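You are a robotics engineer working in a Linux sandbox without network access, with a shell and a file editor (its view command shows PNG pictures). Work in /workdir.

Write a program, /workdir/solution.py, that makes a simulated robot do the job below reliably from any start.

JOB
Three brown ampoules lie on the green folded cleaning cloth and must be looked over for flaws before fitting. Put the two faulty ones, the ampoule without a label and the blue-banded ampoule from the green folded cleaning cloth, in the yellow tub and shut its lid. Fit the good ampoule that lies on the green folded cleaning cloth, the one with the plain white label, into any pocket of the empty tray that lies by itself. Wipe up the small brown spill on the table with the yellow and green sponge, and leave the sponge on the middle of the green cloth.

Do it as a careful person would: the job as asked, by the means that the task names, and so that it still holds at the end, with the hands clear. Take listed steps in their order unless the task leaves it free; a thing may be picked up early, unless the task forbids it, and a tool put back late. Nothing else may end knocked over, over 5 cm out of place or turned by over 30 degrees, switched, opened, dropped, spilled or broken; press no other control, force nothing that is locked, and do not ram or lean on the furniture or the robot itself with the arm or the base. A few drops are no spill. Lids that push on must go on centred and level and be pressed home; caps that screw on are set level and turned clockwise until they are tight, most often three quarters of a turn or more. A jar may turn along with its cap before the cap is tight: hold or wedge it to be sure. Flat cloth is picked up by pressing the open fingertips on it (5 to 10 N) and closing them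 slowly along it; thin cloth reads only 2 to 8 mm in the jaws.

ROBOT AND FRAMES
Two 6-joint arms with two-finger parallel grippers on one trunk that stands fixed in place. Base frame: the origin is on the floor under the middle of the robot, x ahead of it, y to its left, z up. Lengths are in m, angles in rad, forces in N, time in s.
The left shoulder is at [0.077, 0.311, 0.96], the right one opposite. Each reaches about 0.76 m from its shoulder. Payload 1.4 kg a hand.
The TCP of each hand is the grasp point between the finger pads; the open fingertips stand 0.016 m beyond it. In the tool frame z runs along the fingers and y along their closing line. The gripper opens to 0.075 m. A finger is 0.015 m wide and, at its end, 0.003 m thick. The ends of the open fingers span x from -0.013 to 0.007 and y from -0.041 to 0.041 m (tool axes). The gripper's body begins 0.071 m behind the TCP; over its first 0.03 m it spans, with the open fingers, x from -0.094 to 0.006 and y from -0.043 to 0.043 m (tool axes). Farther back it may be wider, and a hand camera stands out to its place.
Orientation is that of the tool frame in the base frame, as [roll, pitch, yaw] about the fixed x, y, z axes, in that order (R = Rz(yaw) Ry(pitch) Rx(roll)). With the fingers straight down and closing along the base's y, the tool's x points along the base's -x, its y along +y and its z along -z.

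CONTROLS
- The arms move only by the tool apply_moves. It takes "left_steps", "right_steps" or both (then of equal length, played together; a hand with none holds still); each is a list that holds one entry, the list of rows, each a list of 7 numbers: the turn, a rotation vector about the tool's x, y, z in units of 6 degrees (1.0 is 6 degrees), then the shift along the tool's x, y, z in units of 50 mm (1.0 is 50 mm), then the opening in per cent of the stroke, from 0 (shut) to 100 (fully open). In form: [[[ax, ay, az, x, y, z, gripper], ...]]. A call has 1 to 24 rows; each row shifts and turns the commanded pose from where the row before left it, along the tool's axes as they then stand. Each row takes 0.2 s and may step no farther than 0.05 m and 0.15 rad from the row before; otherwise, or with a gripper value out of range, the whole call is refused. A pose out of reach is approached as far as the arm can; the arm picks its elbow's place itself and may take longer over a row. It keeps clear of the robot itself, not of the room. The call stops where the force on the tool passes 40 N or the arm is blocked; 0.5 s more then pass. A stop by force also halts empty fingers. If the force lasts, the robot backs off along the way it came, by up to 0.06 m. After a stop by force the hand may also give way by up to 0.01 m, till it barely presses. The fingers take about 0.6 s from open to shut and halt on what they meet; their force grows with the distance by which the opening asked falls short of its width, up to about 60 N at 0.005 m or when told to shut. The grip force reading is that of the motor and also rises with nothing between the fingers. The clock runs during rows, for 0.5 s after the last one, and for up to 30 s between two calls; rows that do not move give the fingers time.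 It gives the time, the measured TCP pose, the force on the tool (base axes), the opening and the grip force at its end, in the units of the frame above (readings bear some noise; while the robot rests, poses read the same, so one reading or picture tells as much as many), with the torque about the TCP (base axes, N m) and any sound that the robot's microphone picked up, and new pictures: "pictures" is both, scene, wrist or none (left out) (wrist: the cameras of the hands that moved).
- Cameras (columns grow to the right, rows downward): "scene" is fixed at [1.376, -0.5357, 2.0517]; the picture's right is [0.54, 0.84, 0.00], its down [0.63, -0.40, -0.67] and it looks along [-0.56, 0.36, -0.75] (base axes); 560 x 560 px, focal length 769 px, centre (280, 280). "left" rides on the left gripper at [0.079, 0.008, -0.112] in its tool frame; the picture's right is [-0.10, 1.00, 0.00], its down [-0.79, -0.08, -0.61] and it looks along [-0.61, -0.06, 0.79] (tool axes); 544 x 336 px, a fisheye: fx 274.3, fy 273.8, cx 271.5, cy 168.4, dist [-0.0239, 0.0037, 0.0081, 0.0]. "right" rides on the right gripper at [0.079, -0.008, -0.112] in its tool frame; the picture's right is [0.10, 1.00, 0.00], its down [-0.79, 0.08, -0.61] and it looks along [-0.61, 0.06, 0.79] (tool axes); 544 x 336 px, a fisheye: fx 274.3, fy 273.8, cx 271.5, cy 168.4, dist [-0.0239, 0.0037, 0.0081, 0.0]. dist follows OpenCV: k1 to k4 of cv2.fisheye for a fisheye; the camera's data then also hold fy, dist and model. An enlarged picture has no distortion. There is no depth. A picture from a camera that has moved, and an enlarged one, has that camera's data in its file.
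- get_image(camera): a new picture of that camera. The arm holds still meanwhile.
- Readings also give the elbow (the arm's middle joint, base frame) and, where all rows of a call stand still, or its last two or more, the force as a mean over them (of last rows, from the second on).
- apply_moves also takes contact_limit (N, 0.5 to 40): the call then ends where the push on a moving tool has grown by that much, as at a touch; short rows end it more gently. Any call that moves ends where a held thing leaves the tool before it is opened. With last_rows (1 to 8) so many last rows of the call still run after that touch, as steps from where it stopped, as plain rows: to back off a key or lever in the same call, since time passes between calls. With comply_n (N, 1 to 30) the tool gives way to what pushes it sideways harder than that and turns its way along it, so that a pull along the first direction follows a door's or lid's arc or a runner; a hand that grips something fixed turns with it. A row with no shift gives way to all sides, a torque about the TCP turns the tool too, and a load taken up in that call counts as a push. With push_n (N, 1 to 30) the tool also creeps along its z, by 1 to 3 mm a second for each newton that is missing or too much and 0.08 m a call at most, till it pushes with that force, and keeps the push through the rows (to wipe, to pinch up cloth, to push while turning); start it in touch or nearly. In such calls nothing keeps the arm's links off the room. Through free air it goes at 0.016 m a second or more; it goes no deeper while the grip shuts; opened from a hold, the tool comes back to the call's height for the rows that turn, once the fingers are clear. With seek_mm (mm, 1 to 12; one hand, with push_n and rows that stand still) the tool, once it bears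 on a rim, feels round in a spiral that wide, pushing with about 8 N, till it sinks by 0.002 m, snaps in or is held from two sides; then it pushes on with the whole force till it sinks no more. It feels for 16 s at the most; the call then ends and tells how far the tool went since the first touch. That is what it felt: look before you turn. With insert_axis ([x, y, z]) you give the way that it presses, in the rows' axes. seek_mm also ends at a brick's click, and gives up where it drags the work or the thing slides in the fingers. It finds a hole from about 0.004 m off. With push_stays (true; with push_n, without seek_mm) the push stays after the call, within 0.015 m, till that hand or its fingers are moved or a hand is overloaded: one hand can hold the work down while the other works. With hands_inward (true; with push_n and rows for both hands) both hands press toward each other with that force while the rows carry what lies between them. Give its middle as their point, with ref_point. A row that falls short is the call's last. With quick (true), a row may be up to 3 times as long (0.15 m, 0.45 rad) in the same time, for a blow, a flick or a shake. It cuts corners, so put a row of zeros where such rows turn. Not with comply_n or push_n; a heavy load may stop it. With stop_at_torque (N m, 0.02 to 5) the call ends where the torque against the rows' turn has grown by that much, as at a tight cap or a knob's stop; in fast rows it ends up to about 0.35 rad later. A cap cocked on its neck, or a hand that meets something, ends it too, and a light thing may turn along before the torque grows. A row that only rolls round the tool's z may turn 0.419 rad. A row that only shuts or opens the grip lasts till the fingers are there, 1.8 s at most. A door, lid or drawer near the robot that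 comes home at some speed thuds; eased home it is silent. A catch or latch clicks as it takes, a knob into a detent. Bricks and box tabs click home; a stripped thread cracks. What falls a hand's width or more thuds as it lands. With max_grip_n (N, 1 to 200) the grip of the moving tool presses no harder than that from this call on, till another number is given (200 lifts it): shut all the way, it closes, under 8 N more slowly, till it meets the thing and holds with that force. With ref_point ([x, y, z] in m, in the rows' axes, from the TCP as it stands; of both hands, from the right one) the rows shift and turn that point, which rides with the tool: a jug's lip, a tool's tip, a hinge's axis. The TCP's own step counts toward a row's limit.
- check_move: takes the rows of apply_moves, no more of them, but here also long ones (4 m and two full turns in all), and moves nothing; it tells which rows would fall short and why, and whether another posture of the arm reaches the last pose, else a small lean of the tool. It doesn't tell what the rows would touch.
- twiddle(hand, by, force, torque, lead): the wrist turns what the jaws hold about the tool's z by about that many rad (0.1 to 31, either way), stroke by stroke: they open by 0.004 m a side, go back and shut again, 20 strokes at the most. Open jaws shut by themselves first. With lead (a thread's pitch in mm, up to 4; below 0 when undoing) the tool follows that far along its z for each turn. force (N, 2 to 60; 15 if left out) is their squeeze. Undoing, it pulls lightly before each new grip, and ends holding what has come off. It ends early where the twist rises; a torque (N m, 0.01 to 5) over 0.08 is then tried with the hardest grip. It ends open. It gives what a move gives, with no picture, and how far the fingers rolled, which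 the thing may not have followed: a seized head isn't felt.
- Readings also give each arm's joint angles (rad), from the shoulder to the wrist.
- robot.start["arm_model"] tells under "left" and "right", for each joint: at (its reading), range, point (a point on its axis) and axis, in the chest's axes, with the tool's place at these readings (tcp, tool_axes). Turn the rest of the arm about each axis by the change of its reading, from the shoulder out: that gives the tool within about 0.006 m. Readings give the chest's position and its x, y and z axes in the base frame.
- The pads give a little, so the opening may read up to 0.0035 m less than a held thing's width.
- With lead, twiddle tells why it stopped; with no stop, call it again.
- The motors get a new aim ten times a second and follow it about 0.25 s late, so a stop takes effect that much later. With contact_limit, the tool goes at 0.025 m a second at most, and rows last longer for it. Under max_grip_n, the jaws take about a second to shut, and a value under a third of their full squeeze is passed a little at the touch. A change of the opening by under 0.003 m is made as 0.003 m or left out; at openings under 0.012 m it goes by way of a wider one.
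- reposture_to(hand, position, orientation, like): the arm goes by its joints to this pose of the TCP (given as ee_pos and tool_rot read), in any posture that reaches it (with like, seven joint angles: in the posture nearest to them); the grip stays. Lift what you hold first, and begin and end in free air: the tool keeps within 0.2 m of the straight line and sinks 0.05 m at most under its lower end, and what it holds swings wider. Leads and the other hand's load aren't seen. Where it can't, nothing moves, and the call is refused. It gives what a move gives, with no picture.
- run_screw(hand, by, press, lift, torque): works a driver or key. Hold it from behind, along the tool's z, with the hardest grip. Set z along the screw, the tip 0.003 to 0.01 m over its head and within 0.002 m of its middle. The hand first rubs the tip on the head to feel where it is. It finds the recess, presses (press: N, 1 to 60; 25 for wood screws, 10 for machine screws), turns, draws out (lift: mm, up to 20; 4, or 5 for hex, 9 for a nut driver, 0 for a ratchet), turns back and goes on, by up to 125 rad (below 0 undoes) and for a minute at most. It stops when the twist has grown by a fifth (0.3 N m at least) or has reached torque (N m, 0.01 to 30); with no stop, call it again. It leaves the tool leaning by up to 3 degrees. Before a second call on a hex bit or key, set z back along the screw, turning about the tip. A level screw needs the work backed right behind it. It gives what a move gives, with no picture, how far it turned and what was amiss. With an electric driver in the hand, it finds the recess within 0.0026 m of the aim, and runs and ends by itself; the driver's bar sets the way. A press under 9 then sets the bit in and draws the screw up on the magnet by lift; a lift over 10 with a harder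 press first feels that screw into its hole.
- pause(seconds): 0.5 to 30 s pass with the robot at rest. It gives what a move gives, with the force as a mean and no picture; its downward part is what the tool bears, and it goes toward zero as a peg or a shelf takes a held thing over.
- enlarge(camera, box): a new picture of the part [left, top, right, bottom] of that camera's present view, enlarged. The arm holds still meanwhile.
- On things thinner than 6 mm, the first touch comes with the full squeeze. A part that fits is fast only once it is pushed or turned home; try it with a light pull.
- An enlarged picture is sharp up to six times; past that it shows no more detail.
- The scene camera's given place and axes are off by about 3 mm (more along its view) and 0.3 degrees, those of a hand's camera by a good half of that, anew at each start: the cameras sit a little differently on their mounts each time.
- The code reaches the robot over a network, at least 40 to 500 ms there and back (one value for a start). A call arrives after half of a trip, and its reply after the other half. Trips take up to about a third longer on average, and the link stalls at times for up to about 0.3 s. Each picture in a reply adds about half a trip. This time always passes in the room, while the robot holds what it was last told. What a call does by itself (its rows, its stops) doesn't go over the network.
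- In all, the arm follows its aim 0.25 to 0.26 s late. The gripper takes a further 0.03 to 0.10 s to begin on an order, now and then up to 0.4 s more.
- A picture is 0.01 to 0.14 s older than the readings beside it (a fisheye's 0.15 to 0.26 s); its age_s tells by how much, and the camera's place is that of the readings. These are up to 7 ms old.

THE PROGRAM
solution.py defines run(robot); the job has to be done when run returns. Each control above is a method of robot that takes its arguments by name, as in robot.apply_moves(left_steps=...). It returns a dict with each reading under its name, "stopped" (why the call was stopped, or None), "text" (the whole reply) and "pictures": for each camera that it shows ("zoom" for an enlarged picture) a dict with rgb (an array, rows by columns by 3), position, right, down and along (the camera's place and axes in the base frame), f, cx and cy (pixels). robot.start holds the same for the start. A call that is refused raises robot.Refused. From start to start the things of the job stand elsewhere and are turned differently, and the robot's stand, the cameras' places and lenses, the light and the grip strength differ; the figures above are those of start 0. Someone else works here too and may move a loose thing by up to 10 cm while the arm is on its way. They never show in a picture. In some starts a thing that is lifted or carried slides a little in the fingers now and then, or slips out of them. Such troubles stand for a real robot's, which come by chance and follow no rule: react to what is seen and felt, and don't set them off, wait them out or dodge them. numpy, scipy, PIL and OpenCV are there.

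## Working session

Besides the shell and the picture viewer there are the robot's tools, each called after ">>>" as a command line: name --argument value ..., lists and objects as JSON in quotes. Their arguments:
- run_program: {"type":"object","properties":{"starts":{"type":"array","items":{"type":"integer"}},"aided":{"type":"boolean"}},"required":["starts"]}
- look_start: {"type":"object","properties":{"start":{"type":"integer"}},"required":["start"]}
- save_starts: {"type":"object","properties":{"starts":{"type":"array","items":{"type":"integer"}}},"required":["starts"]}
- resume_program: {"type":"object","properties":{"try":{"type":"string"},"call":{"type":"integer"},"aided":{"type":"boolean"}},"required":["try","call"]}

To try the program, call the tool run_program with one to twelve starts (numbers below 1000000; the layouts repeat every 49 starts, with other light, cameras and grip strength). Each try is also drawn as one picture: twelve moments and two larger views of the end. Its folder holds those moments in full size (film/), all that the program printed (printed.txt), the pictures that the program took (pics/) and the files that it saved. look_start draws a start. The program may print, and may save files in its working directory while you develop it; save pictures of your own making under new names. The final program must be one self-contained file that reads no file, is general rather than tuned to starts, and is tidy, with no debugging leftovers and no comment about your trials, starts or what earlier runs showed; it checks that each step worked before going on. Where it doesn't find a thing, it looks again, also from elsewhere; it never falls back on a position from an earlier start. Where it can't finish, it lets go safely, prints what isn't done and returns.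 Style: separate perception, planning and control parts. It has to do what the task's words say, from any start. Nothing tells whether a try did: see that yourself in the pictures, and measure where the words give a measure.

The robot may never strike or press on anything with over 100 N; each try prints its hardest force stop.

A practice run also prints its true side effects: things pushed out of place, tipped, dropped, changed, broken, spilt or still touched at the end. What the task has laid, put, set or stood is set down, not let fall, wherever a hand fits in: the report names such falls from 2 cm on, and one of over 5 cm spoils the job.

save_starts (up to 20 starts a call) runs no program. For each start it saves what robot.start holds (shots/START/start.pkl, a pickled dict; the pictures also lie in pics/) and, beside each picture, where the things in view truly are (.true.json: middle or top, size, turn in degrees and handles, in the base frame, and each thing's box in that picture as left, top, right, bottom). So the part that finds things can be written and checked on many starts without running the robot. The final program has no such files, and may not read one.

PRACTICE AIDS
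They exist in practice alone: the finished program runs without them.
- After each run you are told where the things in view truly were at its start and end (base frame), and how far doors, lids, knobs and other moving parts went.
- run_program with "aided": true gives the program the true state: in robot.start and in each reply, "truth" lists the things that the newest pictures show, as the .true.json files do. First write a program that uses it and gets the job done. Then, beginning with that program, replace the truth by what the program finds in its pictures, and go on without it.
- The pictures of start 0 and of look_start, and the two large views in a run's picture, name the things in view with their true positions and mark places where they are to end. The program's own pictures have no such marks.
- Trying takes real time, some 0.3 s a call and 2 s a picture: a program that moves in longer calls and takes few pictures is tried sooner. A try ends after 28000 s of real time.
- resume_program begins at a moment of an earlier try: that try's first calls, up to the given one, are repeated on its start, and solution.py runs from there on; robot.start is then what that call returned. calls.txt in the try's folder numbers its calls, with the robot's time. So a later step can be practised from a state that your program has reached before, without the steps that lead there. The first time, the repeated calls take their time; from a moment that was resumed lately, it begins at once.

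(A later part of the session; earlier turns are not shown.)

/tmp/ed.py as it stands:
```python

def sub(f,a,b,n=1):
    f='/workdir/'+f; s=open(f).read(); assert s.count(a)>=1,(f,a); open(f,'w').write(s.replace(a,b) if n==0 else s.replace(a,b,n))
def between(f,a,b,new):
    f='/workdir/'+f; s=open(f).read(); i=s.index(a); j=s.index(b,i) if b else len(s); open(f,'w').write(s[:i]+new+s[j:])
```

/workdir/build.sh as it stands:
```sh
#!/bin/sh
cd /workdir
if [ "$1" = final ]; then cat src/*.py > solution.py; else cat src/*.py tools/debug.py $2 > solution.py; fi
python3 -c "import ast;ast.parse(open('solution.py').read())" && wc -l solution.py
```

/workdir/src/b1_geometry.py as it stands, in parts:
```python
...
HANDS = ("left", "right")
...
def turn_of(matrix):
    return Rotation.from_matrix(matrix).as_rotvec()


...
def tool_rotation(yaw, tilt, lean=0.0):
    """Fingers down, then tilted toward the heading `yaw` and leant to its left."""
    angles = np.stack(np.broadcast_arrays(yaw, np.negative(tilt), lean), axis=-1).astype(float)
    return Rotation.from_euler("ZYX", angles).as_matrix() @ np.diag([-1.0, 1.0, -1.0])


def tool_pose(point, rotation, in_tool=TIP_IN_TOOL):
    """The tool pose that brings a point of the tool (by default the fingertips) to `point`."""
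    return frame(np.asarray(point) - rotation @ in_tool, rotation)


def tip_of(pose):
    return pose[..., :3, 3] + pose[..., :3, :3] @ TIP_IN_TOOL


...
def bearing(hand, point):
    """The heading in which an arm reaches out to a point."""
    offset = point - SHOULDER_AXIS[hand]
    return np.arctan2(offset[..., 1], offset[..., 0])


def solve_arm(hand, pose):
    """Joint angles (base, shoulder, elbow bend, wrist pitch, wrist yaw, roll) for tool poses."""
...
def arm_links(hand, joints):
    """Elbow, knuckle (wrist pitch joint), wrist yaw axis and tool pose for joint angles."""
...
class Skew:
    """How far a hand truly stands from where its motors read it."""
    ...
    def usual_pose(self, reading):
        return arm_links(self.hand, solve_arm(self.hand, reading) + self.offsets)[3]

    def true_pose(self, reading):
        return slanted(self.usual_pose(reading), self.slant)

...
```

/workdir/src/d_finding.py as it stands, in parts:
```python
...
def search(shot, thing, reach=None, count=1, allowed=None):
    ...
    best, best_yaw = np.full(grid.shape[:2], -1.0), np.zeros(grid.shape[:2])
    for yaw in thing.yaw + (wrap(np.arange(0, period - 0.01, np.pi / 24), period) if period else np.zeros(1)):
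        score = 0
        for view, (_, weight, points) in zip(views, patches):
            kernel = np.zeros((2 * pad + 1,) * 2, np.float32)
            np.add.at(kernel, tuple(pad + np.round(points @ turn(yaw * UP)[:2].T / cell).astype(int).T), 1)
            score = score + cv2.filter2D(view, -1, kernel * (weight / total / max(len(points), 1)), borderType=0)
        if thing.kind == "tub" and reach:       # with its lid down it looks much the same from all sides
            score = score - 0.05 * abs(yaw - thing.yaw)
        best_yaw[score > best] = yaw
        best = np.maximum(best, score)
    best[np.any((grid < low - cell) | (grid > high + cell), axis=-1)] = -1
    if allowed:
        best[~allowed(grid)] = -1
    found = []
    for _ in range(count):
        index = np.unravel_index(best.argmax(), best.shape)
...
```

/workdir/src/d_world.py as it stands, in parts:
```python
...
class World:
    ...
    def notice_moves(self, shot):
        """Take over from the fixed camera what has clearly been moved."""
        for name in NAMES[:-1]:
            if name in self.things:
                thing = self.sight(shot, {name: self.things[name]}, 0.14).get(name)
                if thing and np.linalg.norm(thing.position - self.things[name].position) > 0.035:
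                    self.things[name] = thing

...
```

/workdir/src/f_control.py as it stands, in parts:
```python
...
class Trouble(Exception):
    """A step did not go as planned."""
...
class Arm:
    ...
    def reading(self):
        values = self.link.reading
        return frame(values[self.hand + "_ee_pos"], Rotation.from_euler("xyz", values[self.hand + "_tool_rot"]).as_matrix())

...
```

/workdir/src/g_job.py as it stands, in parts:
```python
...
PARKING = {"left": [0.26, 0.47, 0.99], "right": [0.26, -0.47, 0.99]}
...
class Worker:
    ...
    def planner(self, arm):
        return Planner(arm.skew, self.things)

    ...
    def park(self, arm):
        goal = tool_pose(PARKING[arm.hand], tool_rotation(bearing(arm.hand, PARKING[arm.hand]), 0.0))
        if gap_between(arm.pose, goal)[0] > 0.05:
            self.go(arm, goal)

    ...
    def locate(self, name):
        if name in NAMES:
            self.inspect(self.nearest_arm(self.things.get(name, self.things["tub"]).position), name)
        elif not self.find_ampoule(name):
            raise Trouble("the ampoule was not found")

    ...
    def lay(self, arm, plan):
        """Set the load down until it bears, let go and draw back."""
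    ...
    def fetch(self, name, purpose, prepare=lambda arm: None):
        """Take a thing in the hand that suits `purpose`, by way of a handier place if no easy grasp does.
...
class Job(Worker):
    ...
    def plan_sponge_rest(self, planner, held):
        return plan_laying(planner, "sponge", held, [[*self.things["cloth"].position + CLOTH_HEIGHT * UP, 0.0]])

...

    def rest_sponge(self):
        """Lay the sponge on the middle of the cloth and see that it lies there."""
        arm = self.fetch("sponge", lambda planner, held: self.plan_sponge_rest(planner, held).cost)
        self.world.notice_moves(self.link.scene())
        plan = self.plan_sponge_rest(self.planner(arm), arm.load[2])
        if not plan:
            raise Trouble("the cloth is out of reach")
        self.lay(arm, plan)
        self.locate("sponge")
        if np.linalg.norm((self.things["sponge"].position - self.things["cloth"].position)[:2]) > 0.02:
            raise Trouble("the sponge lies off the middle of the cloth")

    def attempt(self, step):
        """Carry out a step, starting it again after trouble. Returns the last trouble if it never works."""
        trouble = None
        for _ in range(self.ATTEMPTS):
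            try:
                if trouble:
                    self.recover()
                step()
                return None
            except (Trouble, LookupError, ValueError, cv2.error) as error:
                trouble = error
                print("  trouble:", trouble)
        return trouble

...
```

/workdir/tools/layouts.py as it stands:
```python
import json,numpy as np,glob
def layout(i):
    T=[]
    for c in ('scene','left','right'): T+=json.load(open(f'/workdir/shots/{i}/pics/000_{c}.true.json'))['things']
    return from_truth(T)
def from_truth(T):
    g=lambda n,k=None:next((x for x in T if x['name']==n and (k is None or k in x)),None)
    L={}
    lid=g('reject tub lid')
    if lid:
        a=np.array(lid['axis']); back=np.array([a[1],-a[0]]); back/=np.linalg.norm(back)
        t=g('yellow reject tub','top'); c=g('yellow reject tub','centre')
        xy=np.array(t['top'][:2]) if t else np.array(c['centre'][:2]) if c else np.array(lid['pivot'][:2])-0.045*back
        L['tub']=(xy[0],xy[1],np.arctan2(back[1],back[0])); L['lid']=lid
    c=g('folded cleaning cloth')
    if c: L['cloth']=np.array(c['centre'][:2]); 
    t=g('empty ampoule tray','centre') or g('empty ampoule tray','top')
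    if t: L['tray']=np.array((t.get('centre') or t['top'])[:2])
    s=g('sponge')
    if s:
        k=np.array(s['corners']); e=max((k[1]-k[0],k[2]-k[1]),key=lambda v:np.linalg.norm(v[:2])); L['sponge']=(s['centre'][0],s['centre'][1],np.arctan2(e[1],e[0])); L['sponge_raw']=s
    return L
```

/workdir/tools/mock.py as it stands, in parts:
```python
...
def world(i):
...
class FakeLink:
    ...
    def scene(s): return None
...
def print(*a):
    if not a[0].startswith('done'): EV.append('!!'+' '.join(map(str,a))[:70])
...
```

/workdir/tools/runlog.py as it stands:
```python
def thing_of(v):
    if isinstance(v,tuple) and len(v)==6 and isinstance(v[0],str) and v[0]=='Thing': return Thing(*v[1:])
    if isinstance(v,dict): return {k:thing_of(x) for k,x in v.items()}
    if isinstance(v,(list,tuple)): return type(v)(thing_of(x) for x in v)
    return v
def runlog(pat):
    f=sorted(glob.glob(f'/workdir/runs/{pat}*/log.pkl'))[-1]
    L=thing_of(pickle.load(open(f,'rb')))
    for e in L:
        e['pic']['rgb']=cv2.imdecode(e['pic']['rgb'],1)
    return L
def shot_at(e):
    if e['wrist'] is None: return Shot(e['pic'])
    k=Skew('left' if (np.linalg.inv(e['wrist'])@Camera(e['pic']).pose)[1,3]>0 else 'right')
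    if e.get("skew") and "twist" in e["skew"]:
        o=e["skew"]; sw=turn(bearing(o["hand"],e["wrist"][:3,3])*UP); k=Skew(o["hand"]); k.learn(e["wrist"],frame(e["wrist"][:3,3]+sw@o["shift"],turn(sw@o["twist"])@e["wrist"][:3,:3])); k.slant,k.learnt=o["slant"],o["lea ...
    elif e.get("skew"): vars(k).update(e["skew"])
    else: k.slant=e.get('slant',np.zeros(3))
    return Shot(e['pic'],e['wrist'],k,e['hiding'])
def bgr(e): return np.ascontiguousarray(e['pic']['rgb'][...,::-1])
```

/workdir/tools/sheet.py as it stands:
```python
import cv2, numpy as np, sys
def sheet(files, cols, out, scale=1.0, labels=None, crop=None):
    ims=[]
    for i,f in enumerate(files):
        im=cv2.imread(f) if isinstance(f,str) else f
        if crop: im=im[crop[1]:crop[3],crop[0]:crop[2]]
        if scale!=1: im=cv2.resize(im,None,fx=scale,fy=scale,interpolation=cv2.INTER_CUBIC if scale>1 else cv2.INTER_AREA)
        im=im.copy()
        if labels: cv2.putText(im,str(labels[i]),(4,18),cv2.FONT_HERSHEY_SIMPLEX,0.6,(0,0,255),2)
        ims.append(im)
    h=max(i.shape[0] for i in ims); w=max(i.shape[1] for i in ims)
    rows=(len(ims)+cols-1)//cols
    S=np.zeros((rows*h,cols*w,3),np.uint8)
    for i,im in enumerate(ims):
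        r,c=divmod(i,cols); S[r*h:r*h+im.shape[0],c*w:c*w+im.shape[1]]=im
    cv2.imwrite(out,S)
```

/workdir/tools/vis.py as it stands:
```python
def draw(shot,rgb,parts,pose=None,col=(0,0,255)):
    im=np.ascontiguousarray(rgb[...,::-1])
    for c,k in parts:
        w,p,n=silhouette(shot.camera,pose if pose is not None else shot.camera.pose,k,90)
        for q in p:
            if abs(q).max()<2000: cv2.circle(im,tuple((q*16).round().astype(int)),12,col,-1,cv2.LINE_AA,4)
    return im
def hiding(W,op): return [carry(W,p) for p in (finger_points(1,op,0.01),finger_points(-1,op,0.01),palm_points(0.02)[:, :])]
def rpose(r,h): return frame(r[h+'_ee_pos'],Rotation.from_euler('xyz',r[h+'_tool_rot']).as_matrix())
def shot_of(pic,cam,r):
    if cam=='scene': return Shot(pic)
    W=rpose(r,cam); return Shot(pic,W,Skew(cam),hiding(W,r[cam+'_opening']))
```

View /tmp/v.png

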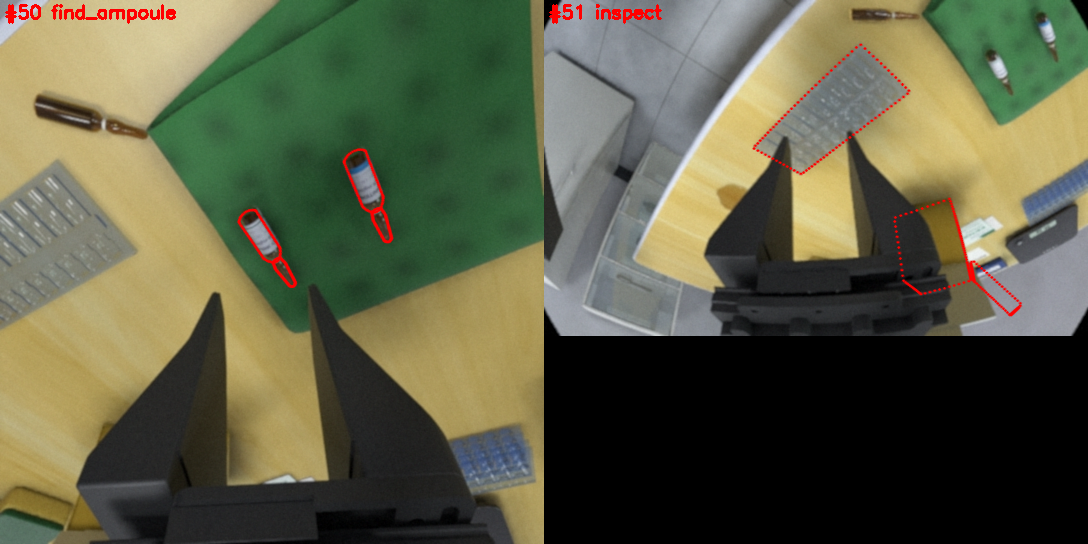

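```bash
cd /workdir && cat > /tmp/e5.py <<'E'
exec(open('/tmp/ed.py').read())
sub('src/d_finding.py','''score = score - 0.05 * abs(yaw - thing.yaw)''','''score = score - min(0.3 * abs(yaw - thing.yaw), 0.12 + 0.02 * abs(yaw - thing.yaw))''')
E
python3 /tmp/e5.py; python3 /tmp/tub.py "." | tail -30
```

```text
      lid 023_start158 15 0 -> 0
023_start165 3  miss 0 lid119 None
      lid 023_start165 14 120 -> 121
      lid 023_start165 15 60 -> 52
      lid 023_start165 16 0 -> 1
023_start172 11 below miss 0 lid118 None
      lid 023_start172 20 118 -> 119
023_start188 51  miss 0 lid122 None
025_start188 63  miss 0 lid121 None
025_start188 72  miss 0 lid121 None
026_start157 1  miss 0 lid119 None
026_start157 11  miss 0 lid122 None
026_start188 6  miss 0 lid121 None
026_start188 11  miss 0 lid121 None
027_start157 1  miss 0 lid119 None
      lid 027_start157 32 122 -> 112
      lid 027_start157 33 60 -> 63
      lid 027_start157 34 0 -> 1
      lid 027_start157 36 0 -> 2
      lid 027_start181 17 121 -> 121
      lid 027_start181 18 60 -> 55
      lid 027_start181 19 0 -> 0
027_start205 1  miss 0 lid119 None
027_start218 4  miss 0 lid118 None
027_start234 12 below miss 0 lid120 None
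027_start234 14 below miss 0 lid118 None
      lid 027_start234 21 118 -> 119
      lid 027_start234 22 60 -> 48
      lid 027_start234 23 0 -> 1
Counter({(False, 'ok'): 147, (True, 'ok'): 40, (False, 'miss'): 15, (True, 'miss'): 3})
```

```bash
cd /workdir && ./build.sh dev
```

```text
2017 solution.py
```

>>> run_program --starts '[188,157,205,218,181,202]'

```text
start 188: the program ran to its end; ended at 410 s after 263 calls; force stops 0; side effects: none; picture: runs/028_start188/film.png
truly, at the start (base frame, m): unlabelled ampoule middle [0.446, 0.22, 0.745], turned -90.0 degrees; yellow reject tub top [0.602, -0.079, 0.723], turned 57.0 degrees; blue-banded ampoule middle [0.446, 0.17, 0.745], turned -90.0 degrees; reject tub lid middle [0.543, -0.041, 0.856], turned to 120.2 degrees (shut 0.0, open 125.0); ampoule middle [0.446, 0.115, 0.745], turned -90.0 degrees; empty ampoule tray top [0.39, -0.03, 0.721], turned -90.0 degrees; sponge middle [0.616, -0.293, 0.736]; folded cleaning cloth middle [0.44, 0.17, 0.73], turned -90.0 degrees; empty ampoule tray middle [0.39, -0.03, 0.723], turned -90.0 degrees; yellow reject tub middle [0.603, -0.08, 0.767], turned 57.0 degrees
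truly, at the end (base frame, m): yellow reject tub top [0.603, -0.08, 0.723], turned 57.0 degrees; reject tub lid middle [0.605, -0.082, 0.817], turned to -0.0 degrees (shut 0.0, open 125.0); ampoule middle [0.389, -0.036, 0.726], turned -90.0 degrees; empty ampoule tray top [0.39, -0.029, 0.721], turned -90.0 degrees; sponge middle [0.435, 0.183, 0.756]; folded cleaning cloth middle [0.44, 0.17, 0.73], turned -90.0 degrees; long carton flap middle [0.596, 0.628, 0.874], turned to 128.0 degrees (shut 0.0, open 170.0); carton side panel middle [0.605, -0.432, 0.73], turned to 1.2 degrees (shut 86.0, open 0.0); carton front panel middle [0.637, -0.44, 0.738], turned to 1.2 degrees (shut 86.0, open 0.0); carton end flap middle [0.617, -0.521, 0.721], turned to 90.0 degrees (shut 0.0, open 92.0)
truly, parts that move: reject tub lid turns from 0 (shut) to 125 (open) degrees: 120.2 at the start, -0 to 120.2 on the way, -0 at the end; long carton flap turns from 0 (shut) to 170 (open) degrees: 128 at the start, 128 to 128 on the way, 128 at the end; short carton flap turns from 0 (shut) to 170 (open) degrees: 3.9 at the start, 3.9 to 3.9 on the way, 3.9 at the end; carton side panel turns from 86 (shut) to 0 (open) degrees: 1.2 at the start, 1.2 to 86 on the way, 1.2 at the end; carton side panel turns from 86 (shut) to 0 (open) degrees: 1.2 at the start, 1.2 to 1.2 on the way, 1.2 at the end; carton end flap turns from 0 (shut) to 92 (open) degrees: 0 at the start, 0 to 90 on the way, 90 at the end; carton front panel turns from 86 (shut) to 0 (open) degrees: 1.2 at the start, 1.2 to 86 on the way, 1.2 at the end; carton side panel turns from 86 (shut) to 0 (open) degrees: 1.2 at the start, 1.2 to 1.2 on the way, 1.2 at the end
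done: find the things
done: put the ampoule without a label in the tub
done: put the blue-banded ampoule in the tub
done: shut the tub's lid
done: fit the good ampoule into the tray
done: wipe up the spill
done: leave the sponge on the middle of the cloth
done: clear the hands

start 157: the program ran to its end; ended at 346 s after 228 calls; force stops 0; side effects: none; picture: runs/028_start157/film.png
truly, at the start (base frame, m): unlabelled ampoule middle [0.446, 0.17, 0.745], turned -90.0 degrees; yellow reject tub top [0.591, -0.125, 0.723], turned 43.0 degrees; blue-banded ampoule middle [0.446, 0.12, 0.745], turned -90.0 degrees; reject tub lid middle [0.543, -0.074, 0.856], turned to 120.2 degrees (shut 0.0, open 125.0); ampoule middle [0.446, 0.065, 0.745], turned -90.0 degrees; empty ampoule tray top [0.39, -0.08, 0.721], turned -90.0 degrees; sponge middle [0.549, -0.3, 0.736]; folded cleaning cloth middle [0.44, 0.12, 0.73], turned -90.0 degrees; empty ampoule tray middle [0.39, -0.08, 0.723], turned -90.0 degrees; long carton flap middle [0.596, 0.578, 0.874], turned to 128.0 degrees (shut 0.0, open 170.0); yellow reject tub middle [0.591, -0.126, 0.767], turned 43.0 degrees; short carton flap middle [0.464, 0.741, 0.824], turned to 3.9 degrees (shut 0.0, open 170.0)
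truly, at the end (base frame, m): yellow reject tub top [0.592, -0.126, 0.723], turned 43.0 degrees; reject tub lid middle [0.595, -0.128, 0.817], turned to -0.0 degrees (shut 0.0, open 125.0); ampoule middle [0.39, -0.087, 0.726], turned -90.0 degrees; empty ampoule tray top [0.39, -0.081, 0.721], turned -90.0 degrees; sponge middle [0.442, 0.124, 0.756]; folded cleaning cloth middle [0.442, 0.123, 0.73], turned -90.0 degrees; carton side panel middle [0.605, -0.482, 0.73], turned to 1.2 degrees (shut 86.0, open 0.0); carton front panel middle [0.637, -0.49, 0.738], turned to 1.2 degrees (shut 86.0, open 0.0)
truly, parts that move: reject tub lid turns from 0 (shut) to 125 (open) degrees: 120.2 at the start, -0 to 120.2 on the way, -0 at the end; long carton flap turns from 0 (shut) to 170 (open) degrees: 128 at the start, 128 to 128 on the way, 128 at the end; short carton flap turns from 0 (shut) to 170 (open) degrees: 3.9 at the start, 3.9 to 3.9 on the way, 3.9 at the end; carton side panel turns from 86 (shut) to 0 (open) degrees: 1.2 at the start, 1.2 to 86 on the way, 1.2 at the end; carton front panel turns from 86 (shut) to 0 (open) degrees: 86 at the start, 1.2 to 86 on the way, 1.2 at the end; carton end flap turns from 0 (shut) to 92 (open) degrees: 90 at the start, 0 to 90 on the way, 0 at the end; carton side panel turns from 86 (shut) to 0 (open) degrees: 86 at the start, 86 to 86 on the way, 86 at the end; carton end flap turns from 0 (shut) to 92 (open) degrees: 90 at the start, 90 to 90 on the way, 90 at the end
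done: find the things
done: put the ampoule without a label in the tub
done: put the blue-banded ampoule in the tub
done: shut the tub's lid
done: fit the good ampoule into the tray
done: wipe up the spill
done: leave the sponge on the middle of the cloth
done: clear the hands

start 205: the program ran to its end; ended at 405 s after 258 calls; force stops 0; side effects: none; picture: runs/028_start205/film.png
truly, at the start (base frame, m): unlabelled ampoule middle [0.396, 0.22, 0.745], turned -90.0 degrees; blue-banded ampoule middle [0.396, 0.17, 0.745], turned -90.0 degrees; reject tub lid middle [0.644, -0.071, 0.856], turned to 120.2 degrees (shut 0.0, open 125.0); ampoule middle [0.396, 0.115, 0.745], turned -90.0 degrees; empty ampoule tray top [0.34, -0.03, 0.721], turned -90.0 degrees; sponge middle [0.592, -0.223, 0.736]; folded cleaning cloth middle [0.39, 0.17, 0.73], turned -90.0 degrees; empty ampoule tray middle [0.34, -0.03, 0.723], turned -90.0 degrees; yellow reject tub middle [0.573, -0.065, 0.767], turned -95.0 degrees
truly, at the end (base frame, m): reject tub lid middle [0.567, -0.06, 0.817], turned to -0.0 degrees (shut 0.0, open 125.0); ampoule middle [0.339, -0.037, 0.726], turned 90.0 degrees; empty ampoule tray top [0.34, -0.03, 0.721], turned -90.0 degrees; sponge middle [0.394, 0.16, 0.756]; folded cleaning cloth middle [0.392, 0.167, 0.73], turned -90.0 degrees; long carton flap middle [0.546, 0.628, 0.874], turned to 128.0 degrees (shut 0.0, open 170.0); short carton flap middle [0.414, 0.791, 0.824], turned to 3.9 degrees (shut 0.0, open 170.0); carton side panel middle [0.555, -0.432, 0.73], turned to 1.2 degrees (shut 86.0, open 0.0); carton end flap middle [0.567, -0.521, 0.721], turned to 90.0 degrees (shut 0.0, open 92.0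); carton front panel middle [0.587, -0.44, 0.738], turned to 1.2 degrees (shut 86.0, open 0.0)
truly, parts that move: reject tub lid turns from 0 (shut) to 125 (open) degrees: 120.2 at the start, -0 to 120.2 on the way, -0 at the end; long carton flap turns from 0 (shut) to 170 (open) degrees: 128 at the start, 128 to 128 on the way, 128 at the end; short carton flap turns from 0 (shut) to 170 (open) degrees: 3.9 at the start, 3.9 to 3.9 on the way, 3.9 at the end; carton side panel turns from 86 (shut) to 0 (open) degrees: 1.2 at the start, 1.2 to 86 on the way, 1.2 at the end; carton end flap turns from 0 (shut) to 92 (open) degrees: 90 at the start, 0 to 90 on the way, 90 at the end; carton front panel turns from 86 (shut) to 0 (open) degrees: 1.2 at the start, 1.2 to 86 on the way, 1.2 at the end; carton side panel turns from 86 (shut) to 0 (open) degrees: 86 at the start, 86 to 86 on the way, 86 at the end; carton end flap turns from 0 (shut) to 92 (open) degrees: 90 at the start, 90 to 90 on the way, 90 at the end
done: find the things
done: put the ampoule without a label in the tub
done: put the blue-banded ampoule in the tub
done: shut the tub's lid
  trouble: the right arm found no clear way
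done: fit the good ampoule into the tray
done: wipe up the spill
  trouble: the right arm found no clear way
done: leave the sponge on the middle of the cloth
done: clear the hands

start 218: the program ran to its end; ended at 305 s after 205 calls; force stops 0; side effects: none; picture: runs/028_start218/film.png
truly, at the start (base frame, m): unlabelled ampoule middle [0.446, 0.17, 0.745], turned -90.0 degrees; blue-banded ampoule middle [0.446, 0.12, 0.745], turned -90.0 degrees; reject tub lid middle [0.604, -0.155, 0.856], turned to 120.2 degrees (shut 0.0, open 125.0); ampoule middle [0.446, 0.065, 0.745], turned -90.0 degrees; empty ampoule tray top [0.39, -0.08, 0.721], turned -90.0 degrees; sponge middle [0.538, -0.294, 0.736]; folded cleaning cloth middle [0.44, 0.12, 0.73], turned -90.0 degrees; empty ampoule tray middle [0.39, -0.08, 0.723], turned -90.0 degrees; yellow reject tub middle [0.535, -0.139, 0.767], turned -103.0 degrees; long carton flap middle [0.596, 0.578, 0.874], turned to 128.0 degrees (shut 0.0, open 170.0); short carton flap middle [0.464, 0.741, 0.824], turned to 3.9 degrees (shut 0.0, open 170.0)
truly, at the end (base frame, m): reject tub lid middle [0.532, -0.138, 0.817], turned to -0.0 degrees (shut 0.0, open 125.0); ampoule middle [0.389, -0.085, 0.726], turned -90.0 degrees; empty ampoule tray top [0.39, -0.079, 0.721], turned -90.0 degrees; sponge middle [0.442, 0.121, 0.756]; folded cleaning cloth middle [0.44, 0.115, 0.73], turned -90.0 degrees; carton side panel middle [0.605, -0.482, 0.73], turned to 1.2 degrees (shut 86.0, open 0.0)
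truly, parts that move: reject tub lid turns from 0 (shut) to 125 (open) degrees: 120.2 at the start, -0 to 120.2 on the way, -0 at the end; long carton flap turns from 0 (shut) to 170 (open) degrees: 128 at the start, 128 to 128 on the way, 128 at the end; short carton flap turns from 0 (shut) to 170 (open) degrees: 3.9 at the start, 3.9 to 3.9 on the way, 3.9 at the end; carton side panel turns from 86 (shut) to 0 (open) degrees: 1.2 at the start, 1.2 to 86 on the way, 1.2 at the end; carton front panel turns from 86 (shut) to 0 (open) degrees: 86 at the start, 1.2 to 86 on the way, 1.2 at the end; carton end flap turns from 0 (shut) to 92 (open) degrees: 90 at the start, 90 to 90 on the way, 90 at the end; carton end flap turns from 0 (shut) to 92 (open) degrees: 90 at the start, 90 to 90 on the way, 90 at the end; carton end flap turns from 0 (shut) to 92 (open) degrees: 90 at the start, 0 to 90 on the way, 90 at the end
done: find the things
done: put the ampoule without a label in the tub
done: put the blue-banded ampoule in the tub
done: shut the tub's lid
done: fit the good ampoule into the tray
done: wipe up the spill
done: leave the sponge on the middle of the cloth
done: clear the hands

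start 181: the program ran to its end; ended at 412 s after 210 calls; force stops 0; side effects: none; picture: runs/028_start181/film.png
truly, at the start (base frame, m): unlabelled ampoule middle [0.396, 0.17, 0.745], turned -90.0 degrees; yellow reject tub top [0.529, -0.071, 0.723], turned 68.0 degrees; blue-banded ampoule middle [0.396, 0.12, 0.745], turned -90.0 degrees; reject tub lid middle [0.464, -0.044, 0.856], turned to 120.2 degrees (shut 0.0, open 125.0); ampoule middle [0.396, 0.065, 0.745], turned -90.0 degrees; empty ampoule tray top [0.34, -0.08, 0.721], turned -90.0 degrees; sponge middle [0.462, -0.236, 0.736]; folded cleaning cloth middle [0.39, 0.12, 0.73], turned -90.0 degrees; empty ampoule tray middle [0.34, -0.08, 0.723], turned -90.0 degrees; long carton flap middle [0.546, 0.578, 0.874], turned to 128.0 degrees (shut 0.0, open 170.0); yellow reject tub middle [0.53, -0.071, 0.767], turned 68.0 degrees; short carton flap middle [0.414, 0.741, 0.824], turned to 3.9 degrees (shut 0.0, open 170.0); ampoule middle [0.508, 0.728, 0.784], turned 27.0 degrees
truly, at the end (base frame, m): yellow reject tub top [0.529, -0.071, 0.723], turned 67.0 degrees; reject tub lid middle [0.532, -0.072, 0.817], turned to -0.0 degrees (shut 0.0, open 125.0); ampoule middle [0.338, -0.085, 0.726], turned -90.0 degrees; empty ampoule tray top [0.339, -0.079, 0.721], turned -90.0 degrees; sponge middle [0.394, 0.124, 0.756]; folded cleaning cloth middle [0.39, 0.115, 0.73], turned -90.0 degrees; carton side panel middle [0.555, -0.482, 0.73], turned to 1.2 degrees (shut 86.0, open 0.0); carton front panel middle [0.587, -0.49, 0.738], turned to 1.2 degrees (shut 86.0, open 0.0); carton end flap middle [0.567, -0.571, 0.721], turned to 90.0 degrees (shut 0.0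, open 92.0); carton end flap middle [0.605, -0.418, 0.729], turned to 0.0 degrees (shut 0.0, open 92.0)
truly, parts that move: reject tub lid turns from 0 (shut) to 125 (open) degrees: 120.2 at the start, -0 to 120.2 on the way, -0 at the end; long carton flap turns from 0 (shut) to 170 (open) degrees: 128 at the start, 128 to 128 on the way, 128 at the end; short carton flap turns from 0 (shut) to 170 (open) degrees: 3.9 at the start, 3.9 to 3.9 on the way, 3.9 at the end; carton side panel turns from 86 (shut) to 0 (open) degrees: 1.2 at the start, 1.2 to 86 on the way, 1.2 at the end; carton front panel turns from 86 (shut) to 0 (open) degrees: 1.2 at the start, 1.2 to 86 on the way, 1.2 at the end; carton end flap turns from 0 (shut) to 92 (open) degrees: 90 at the start, 0 to 90 on the way, 90 at the end; carton side panel turns from 86 (shut) to 0 (open) degrees: 86 at the start, 86 to 86 on the way, 86 at the end; carton side panel turns from 86 (shut) to 0 (open) degrees: 1.2 at the start, 1.2 to 1.2 on the way, 1.2 at the end
done: find the things
done: put the ampoule without a label in the tub
done: put the blue-banded ampoule in the tub
done: shut the tub's lid
done: fit the good ampoule into the tray
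done: wipe up the spill
done: leave the sponge on the middle of the cloth
done: clear the hands

start 202: the program ran to its end; ended at 426 s after 241 calls; force stops 0; side effects: none; picture: runs/028_start202/film.png
truly, at the start (base frame, m): unlabelled ampoule middle [0.446, 0.22, 0.745], turned -90.0 degrees; yellow reject tub top [0.61, -0.072, 0.723], turned 37.0 degrees; blue-banded ampoule middle [0.446, 0.17, 0.745], turned -90.0 degrees; reject tub lid middle [0.568, -0.016, 0.856], turned to 120.2 degrees (shut 0.0, open 125.0); ampoule middle [0.446, 0.115, 0.745], turned -90.0 degrees; empty ampoule tray top [0.39, -0.03, 0.721], turned -90.0 degrees; sponge middle [0.512, -0.287, 0.736]; folded cleaning cloth middle [0.44, 0.17, 0.73], turned -90.0 degrees; empty ampoule tray middle [0.39, -0.03, 0.723], turned -90.0 degrees; long carton flap middle [0.596, 0.628, 0.874], turned to 128.0 degrees (shut 0.0, open 170.0); yellow reject tub middle [0.61, -0.073, 0.767], turned 37.0 degrees; ampoule middle [0.523, 0.675, 0.769], turned -89.0 degrees; short carton flap middle [0.464, 0.791, 0.824], turned to 3.9 degrees (shut 0.0, open 170.0)
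truly, at the end (base frame, m): yellow reject tub top [0.61, -0.073, 0.723], turned 37.0 degrees; reject tub lid middle [0.612, -0.075, 0.817], turned to -0.0 degrees (shut 0.0, open 125.0); ampoule middle [0.39, -0.035, 0.726], turned 90.0 degrees; empty ampoule tray top [0.39, -0.029, 0.721], turned -90.0 degrees; sponge middle [0.446, 0.161, 0.756]; folded cleaning cloth middle [0.442, 0.169, 0.73], turned -90.0 degrees; long carton flap middle [0.596, 0.628, 0.874], turned to 128.0 degrees (shut 0.0, open 170.0); ampoule middle [0.523, 0.675, 0.769], turned -89.0 degrees; ampoule middle [0.591, 0.676, 0.769], turned -100.0 degrees
truly, parts that move: reject tub lid turns from 0 (shut) to 125 (open) degrees: 120.2 at the start, -0 to 120.2 on the way, -0 at the end; long carton flap turns from 0 (shut) to 170 (open) degrees: 128 at the start, 128 to 128 on the way, 128 at the end; short carton flap turns from 0 (shut) to 170 (open) degrees: 3.9 at the start, 3.9 to 3.9 on the way, 3.9 at the end; carton side panel turns from 86 (shut) to 0 (open) degrees: 1.2 at the start, 1.2 to 86 on the way, 1.2 at the end; carton front panel turns from 86 (shut) to 0 (open) degrees: 86 at the start, 1.2 to 86 on the way, 1.2 at the end; carton end flap turns from 0 (shut) to 92 (open) degrees: 90 at the start, 0 to 90 on the way, 90 at the end; carton end flap turns from 0 (shut) to 92 (open) degrees: 90 at the start, 90 to 90 on the way, 90 at the end; carton end flap turns from 0 (shut) to 92 (open) degrees: 90 at the start, 90 to 90 on the way, 90 at the end
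done: find the things
  trouble: the tub is out of reach
done: put the ampoule without a label in the tub
done: put the blue-banded ampoule in the tub
done: shut the tub's lid
done: fit the good ampoule into the tray
done: wipe up the spill
done: leave the sponge on the middle of the cloth
done: clear the hands
```

```bash
cd /workdir; for r in 028_start205 028_start202; do echo == $r; grep -v "refine" runs/$r/debug.txt | grep -B7 -A9 "PRINT   trouble" | sed 's/  */ /g' | cut -c1-170; done; grep -h "learn\|cpu" runs/028*/debug.txt
```

```text
== 028_start205
[116] > inspect R tub
[117] go R tip[493, -81, 931] t19 -> None [-1.5, -1.9, -3.1]
[119] sight #24 -> {tub[572, -40, 720] y-5 lid0, sponge[593, -203, 720] y-11} 
[119] PRINT done: shut the tub's lid
[119] > fit_good_ampoule 
[119] > find_ampoule plain
[120] ! ['right hand out of reach, approached as far as the arm can: row 17 (row 17: joint 4 at its end (1 is at the shoulder); short by 0.01 m and 0.']
[120] PRINT trouble: the right arm found no clear way
[120] > recover 
[121] > fit_good_ampoule 
[121] > find_ampoule plain
[122] go L tip[360, 171, 818] t7 -> None [-1.7, -0.2, -2.2]
[124] sight #25 -> {cloth[384, 163, 720] y0, tray[336, -37, 720] y0} 
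[125] observe_ampoules #26 plain -> True {ampoule[389, 112, 745] y-3}
[125] > inspect L tray
[126] go L tip[312, -8, 815] t7 -> None [-0.1, -0.0, -0.9]
[128] sight #27 -> {tray[337, -30, 720] y0} 
--
[208] sight #43 -> {} 
[208] > lay R Plan(0.1)
[210] go R tip[382, 161, 782] t24 -> None [0.7, -0.7, 1.2]
[216] lower R tip[382, 161, 757] t24 0.033 -> True tip[383, 163, 750] t24 F[-1.3, -1.8, 4.4]
[218] grip R 0.075 -> None 0.075 tip[382, 162, 750] t24
[219] > inspect L sponge
[221] ! ['right hand out of reach, approached as far as the arm can: row 2 (row 2: joint 4 at its end (1 is at the shoulder); short by 0.022 m and 0.0']
[221] PRINT trouble: the right arm found no clear way
[221] > recover 
[222] > rest_sponge 
[222] > inspect L sponge
[223] go L tip[338, 182, 892] t7 -> None [-1.6, -0.6, -2.5]
[225] sight #44 -> {cloth[386, 161, 720] y0, tray[338, -35, 720] y0, sponge[389, 152, 740] y63} 
[225] > pick L sponge
[226] grip L 0.075 -> None 0.075 tip[336, 181, 888] t6
[227] go L tip[384, 143, 806] t18 -> None [0.5, 0.2, 0.2]
[229] sight #45 -> {cloth[390, 157, 720] y0, sponge[391, 149, 740] y63} 
== 028_start202
[ 37] lower L tip[429, 228, 754] t6 0.033 -> True tip[428, 228, 744] t6 F[6.6, -0.3, 6.3]
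[ 38] grip L 0 15 -> None 0.0099 tip[428, 231, 744] t6
[ 41] go L tip[595, -65, 847] t44 -> None [-1.1, -0.7, 0.7]
[ 43] tub_is_below L -> False 
[ 43] > inspect L tub
[ 44] go L tip[483, 26, 970] t25 -> None [-0.5, -0.3, 1.3]
[ 46] sight #13 -> {tub[618, -67, 720] y128 lid119} 
[ 46] PRINT trouble: the tub is out of reach
[ 46] > recover 
[ 47] > discard bare
[ 47] > lay_aside L
[ 49] go L tip[327, 31, 883] t7 -> None [-0.1, 0.9, -0.2]
[ 51] > lay L Plan(16.6)
[ 52] go L tip[342, -124, 756] t6 -> None [-0.7, -0.3, 2.2]
[ 54] lower L tip[342, -124, 731] t6 0.033 -> True tip[341, -125, 734] t6 F[4.4, -4.4, 4.5]
[ 56] grip L 0.032 -> None 0.0317 tip[336, -117, 735] t6
[ 57] > find_ampoule bare
[ 17]     learn  -> None left[-37. -34.  54. -55.  73. -41.]
[ 17]     learn  -> None right[-43.  33. -38.  92.  11. -36.]
[228] cpu 24.823956764 wall 774.9344828128815
[ 17]     learn  -> None left[ -4.  13. -22.  42.  54. -31.]
[ 17]     learn  -> None right[  2.   2.  -2.   9.  -5. -15.]
[210] cpu 25.323763302 wall 881.3652510643005
[ 27]     learn  -> None left[  6. -51.  77. -60. -15. -14.]
[ 27]     learn  -> None right[-51.  54. -64. 121.   5.   2.]
[263] cpu 30.998831601 wall 889.84779047966
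[ 17]     learn  -> None left[ -7. -64. 103. -70.  31.  21.]
[ 17]     learn  -> None right[ 34. -19.  20. -27. -30.  47.]
[241] cpu 28.963800138 wall 891.9321880340576
[ 18]     learn  -> None left[-25. -47.  70. -61.  22. -61.]
[ 18]     learn  -> None right[  59.  -83.  112. -135.  -38.   46.]
[258] cpu 28.168118497 wall 949.4394130706787
[ 17]     learn  -> None left[ -1.  15. -27.  51.  51. -11.]
[ 17]     learn  -> None right[-12.   0.   1.  28. -16.   1.]
[205] cpu 26.600486443 wall 697.2534244060516
```

```bash
cd /workdir && for r in runs/028*; do echo "== $r"; grep -h " lower \|tub_is_below\|> pick" $r/debug.txt | sed 's/  */ /g; s/^\[ *[0-9]*\] //; s/lower \([LR]\) tip\[[^]]*\] t[0-9]* \([0-9.]*\).*-> \(True\|False\) tip\[\([^]]*\)\] \(t[0-9]*\) F\[[^,]*, [^,]*, \([^]]*\)\]/\1\3(\4)\5 F\6/; s/tub_is_below/below/; s/True(/(/' | tr '\n' ';' ; echo; done
```

```text
== runs/028_start157
> pick R bare;R(440, 168, 744)t31 F4.0;below R -> True ;> pick R blue;R(437, 117, 740)t24 F6.0;below R -> True ;> pick L plain;L(441, 67, 740)t6 F4.0;> pick R sponge;R(539, -325, 718)t24 F5.3;R(386, -218, 721)t24 F13.6;R(436, 121, 746)t24 F3.9;
== runs/028_start181
> pick L bare;L(387, 178, 741)t6 F8.0;below L -> True ;> pick R blue;R(389, 124, 743)t18 F3.2;below R -> True ;R(547, -82, 826)t20 F0.5;> pick L plain;L(389, 69, 737)t0 F5.3;> pick R sponge;R(463, -238, 716)t19 F5.2;R(388, -286, 716)t18 F10.1;R(389, 126, 746)t18 F3.0;
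== runs/028_start188
> pick L bare;L(437, 223, 743)t7 F4.6;L(444, 44, 724)t6 F5.3;> pick R bare;R(442, 33, 719)t12 F5.6;below R -> True ;> pick R blue;R(442, 169, 741)t32 F1.4;below R -> True ;R(625, -108, 822)t40 F-1.1;> pick L plain;L(442, 120, 740)t6 F5.5;> pick R sponge;R(605, -317, 718)t31 F5.7;R(405, -262, 720)t30 F11.8;R(437, 173, 739)t30 F4.0;
== runs/028_start202
> pick L bare;L(428, 228, 744)t6 F6.3;below L -> False ;L(341, -125, 734)t6 F4.5;> pick R bare;R(333, -119, 716)t6 F10.9;below R -> True ;> pick R blue;R(445, 191, 754)t38 F1.9;below R -> True ;> pick L plain;L(438, 125, 742)t6 F5.8;> pick R sponge;R(514, -283, 721)t30 F8.7;R(416, -256, 721)t31 F15.7;R(430, 172, 752)t30 F1.4;
== runs/028_start205
> pick L bare;L(384, 217, 743)t6 F7.6;below L -> False ;below L -> True ;> pick L blue;L(383, 167, 741)t6 F9.1;below L -> True ;R(550, -39, 828)t40 F1.8;> pick L plain;L(388, 112, 739)t0 F7.7;> pick R sponge;R(595, -199, 722)t24 F4.9;R(392, -218, 717)t24 F11.4;R(383, 163, 750)t24 F4.4;> pick L sponge;L(389, 150, 741)t18 F8.7;L(389, 156, 744)t18 F9.4;
== runs/028_start218
> pick L bare;L(436, 178, 741)t6 F6.6;below L -> True ;> pick L blue;L(439, 124, 740)t7 F4.3;below L -> True ;R(517, -133, 826)t20 F1.3;> pick L plain;L(443, 64, 738)t7 F3.6;> pick R sponge;R(533, -305, 719)t24 F7.5;R(395, -318, 719)t24 F12.6;R(440, 123, 744)t24 F4.8;
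```

```bash
cd /workdir && cat > /tmp/c1.py <<'E'
exec(open('/workdir/tools/lib.py').read())
import re
def jac(hand,q):
    P=arm_links(hand,q)[3]; J=[]
    for k in range(6):
        Q=arm_links(hand,q+1e-4*np.eye(6)[k])[3]
        J.append(np.concatenate([(Q-P)[:3,3],turn_of(Q[:3,:3]@P[:3,:3].T)])/1e-4)
    return np.array(J).T
for f in sorted(glob.glob('/workdir/runs/028*/log.pkl')):
    r=f.split('/')[-2]; L=runlog(r); txt=open(f'/workdir/runs/{r}/debug.txt').read()
    for hand in HANDS:
        es=[e for e in L if e.get('skew') and e['skew']['hand']==hand]
        cal=[e for e in es if not e['skew']['learnt']][-1]; k=Skew(hand); vars(k).update([e for e in es if e['skew']['learnt']][0]['skew']); k.slant=np.zeros(3)
        R=cal['wrist']; print(r,hand,'cal tip',(tip_of(R)*1000).round(),'q',solve_arm(hand,R).round(2),'dq',(k.offsets*1000).round(),'tip err',((tip_of(k.usual_pose(R))-tip_of(R))*1000).round(1))
        out=[]
        for m in re.finditer(r'\[ *(\d+)\] +lower '+hand[0].upper()+r' .*-> True tip\[(\S+), (\S+), (\d+)\] t(\d+)',txt):
            c,x,y,z,t=map(int,m.groups())
            e=[e for e in es if e['call']<=c][-1]; sl=e['fits'][-1][1][2] if e.get('fits') else e['skew']['slant']
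            k.slant=sl; tip=np.array([x,y,z])/1000
            rot=k.true_pose(e['wrist'])[:3,:3] if abs(np.degrees(np.arccos(-k.true_pose(e['wrist'])[2,2]))-t)<4 else tool_rotation(bearing(hand,tip),np.radians(t))
            raw=tip_of(k.reading(tool_pose(tip,rot)))[2]*1000
            out.append(f'({x},{y}) t{t}: {z} raw {raw:.0f} sl {sl[2]*1000:.0f}')
        print('      ','; '.join(out))
E
python3 /tmp/c1.py
```

```text
028_start157 left cal tip [365. -36. 814.] q [-0.83  0.86  0.95  0.97 -0.01 -0.  ] dq [-37. -34.  54. -55.  73. -41.] tip err [-2.6 -5.   2. ]
       (441,67) t6: 740 raw 741 sl -2
028_start157 right cal tip [ 334. -113.  868.] q [ 0.6   0.26  1.67  0.77 -0.01  0.02] dq [-43.  33. -38.  92.  11. -36.] tip err [ -4.2 -18.8  -0.8]
       (440,168) t31: 744 raw 762 sl -3; (437,117) t24: 740 raw 756 sl -3; (539,-325) t24: 718 raw 726 sl -1; (386,-218) t24: 721 raw 728 sl -1; (436,121) t24: 746 raw 759 sl -1
028_start181 left cal tip [299. -24. 868.] q [-0.93  0.59  1.18  1.   -0.01 -0.  ] dq [ -4.  13. -22.  42.  54. -31.] tip err [2.5 8.5 0.7]
       (387,178) t6: 741 raw 740 sl 2; (389,69) t0: 737 raw 740 sl -2
028_start181 right cal tip [ 283. -131.  870.] q [ 0.64  0.13  1.82  0.82  0.01 -0.  ] dq [  2.   2.  -2.   9.  -5. -15.] tip err [-0.8 -1.8  0. ]
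       (389,124) t18: 743 raw 746 sl -2; (547,-82) t20: 826 raw 825 sl 1; (463,-238) t19: 716 raw 722 sl -5; (388,-286) t18: 716 raw 722 sl -5; (389,126) t18: 746 raw 752 sl -5
028_start188 left cal tip [360.  20. 814.] q [-0.75  0.69  1.25  0.84 -0.01 -0.01] dq [  6. -51.  77. -60. -15. -14.] tip err [-3.8  2.1  2. ]
       (437,223) t7: 743 raw 740 sl -1; (444,44) t6: 724 raw 720 sl -1; (442,120) t6: 740 raw 739 sl -4
028_start188 right cal tip [340. -74. 867.] q [0.67 0.35 1.55 0.79 0.01 0.02] dq [-51.  54. -64. 121.   5.   2.] tip err [ -1.3 -22.6  -2.4]
       (442,33) t12: 719 raw 728 sl 4; (442,169) t32: 741 raw 765 sl -2; (625,-108) t40: 822 raw 845 sl 2; (605,-317) t31: 718 raw 738 sl -2; (405,-262) t30: 720 raw 733 sl -2; (437,173) t30: 739 raw 763 sl -2
028_start202 left cal tip [367.  -5. 816.] q [-0.78  0.77  1.1   0.91 -0.01 -0.  ] dq [ -7. -64. 103. -70.  31.  21.] tip err [-2.8  8.   1.6]
       (428,228) t6: 744 raw 739 sl 2; (341,-125) t6: 734 raw 725 sl 4; (438,125) t6: 742 raw 741 sl -2
028_start202 right cal tip [361. -54. 810.] q [ 0.67  0.65  1.33  0.83  0.03 -0.01] dq [ 34. -19.  20. -27. -30.  47.] tip err [-4.2  9.1  2.1]
       (333,-119) t6: 716 raw 720 sl -6; (445,191) t38: 754 raw 750 sl -3; (514,-283) t30: 721 raw 721 sl -3; (416,-256) t31: 721 raw 722 sl -3; (430,172) t30: 752 raw 749 sl -3
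028_start205 left cal tip [320. -17. 814.] q [-0.88  0.69  1.25  0.84 -0.01  0.  ] dq [-25. -47.  70. -61.  22. -61.] tip err [-8.1 -4.1  2. ]
       (384,217) t6: 743 raw 740 sl 1; (383,167) t6: 741 raw 740 sl -1; (388,112) t0: 739 raw 740 sl -3; (389,150) t18: 741 raw 741 sl -3; (389,156) t18: 744 raw 744 sl -3
028_start205 right cal tip [314. -56. 809.] q [ 0.75  0.6   1.43  0.86  0.02 -0.01] dq [  59.  -83.  112. -135.  -38.   46.] tip err [-7.7 15.2  2. ]
       (550,-39) t40: 828 raw 807 sl -0; (595,-199) t24: 722 raw 714 sl -10; (392,-218) t24: 717 raw 715 sl -10; (383,163) t24: 750 raw 742 sl -10
028_start218 left cal tip [369. -46. 815.] q [-0.84  0.9   0.86  1.01 -0.01  0.  ] dq [ -1.  15. -27.  51.  51. -11.] tip err [ 1.5 11.   0.7]
       (436,178) t6: 741 raw 741 sl 1; (439,124) t7: 740 raw 742 sl -1; (443,64) t7: 738 raw 742 sl -4
028_start218 right cal tip [ 353. -111.  813.] q [0.56 0.46 1.62 0.68 0.02 0.  ] dq [-12.   0.   1.  28. -16.   1.] tip err [ -2.9 -10.1  -0. ]
       (517,-133) t20: 826 raw 830 sl -2; (533,-305) t24: 719 raw 727 sl -6; (395,-318) t24: 719 raw 727 sl -6; (440,123) t24: 744 raw 752 sl -6
```

```bash
cd /workdir && cat > /tmp/e6.py <<'E'
exec(open('/tmp/ed.py').read())
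f='src/g_job.py'
sub(f,'''        goal = tool_pose(PARKING[arm.hand], tool_rotation(bearing(arm.hand, PARKING[arm.hand]), 0.0))
''','''        place = PARKING[arm.hand]
        goal = arm.skew.true_pose(tool_pose(place, tool_rotation(bearing(arm.hand, place), 0.1)))
''')
between(f,'    def rest_sponge(self):','    def attempt(','''    def sponge_is_centred(self):
        self.locate("sponge")
        return np.linalg.norm((self.things["sponge"].position - self.things["cloth"].position)[:2]) < 0.02

    def rest_sponge(self):
        """Lay the sponge on the middle of the cloth and see that it lies there."""
        if "sponge" in self.things and self.sponge_is_centred():
            return
        arm = self.fetch("sponge", lambda planner, held: self.plan_sponge_rest(planner, held).cost)
        self.world.notice_moves(self.link.scene())
        plan = self.plan_sponge_rest(self.planner(arm), arm.load[2])
        if not plan:
            raise Trouble("the cloth is out of reach")
        self.lay(arm, plan)
        if not self.sponge_is_centred():
            raise Trouble("the sponge lies off the middle of the cloth")

''')
E
python3 /tmp/e6.py; python3 tools/mock.py "[52,61,85,96,82,91]"; ./build.sh dev; python3 -c "print([49*(k*1013+2000)+l for k,l in enumerate([42,19,1,13,23,26,31,32,47,44,30,27])])"
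```

```text
52 (3) baL6 blL6 lR1 lR1 plL6 spR18 LIMIT right -0.05  5s
61 (12) baL6 blL6 lL1 lL1 plL6 spR36 4s
85 (36) baL6 blL6 lR1 lR2 plL6 spR36 4s
96 (47) baL6 blL6 lL3 lR2 plL0 spR36 4s
82 (33) baL6 blR18 lL1 lR1 plL0 spR18 4s
91 (42) baL6 baR18 blR31 lL1 lR1 plL12 spR30 5s
2023 solution.py
[98042, 147656, 197275, 246924, 296571, 346211, 395853, 445491, 495143, 544777, 594400, 644034]
```

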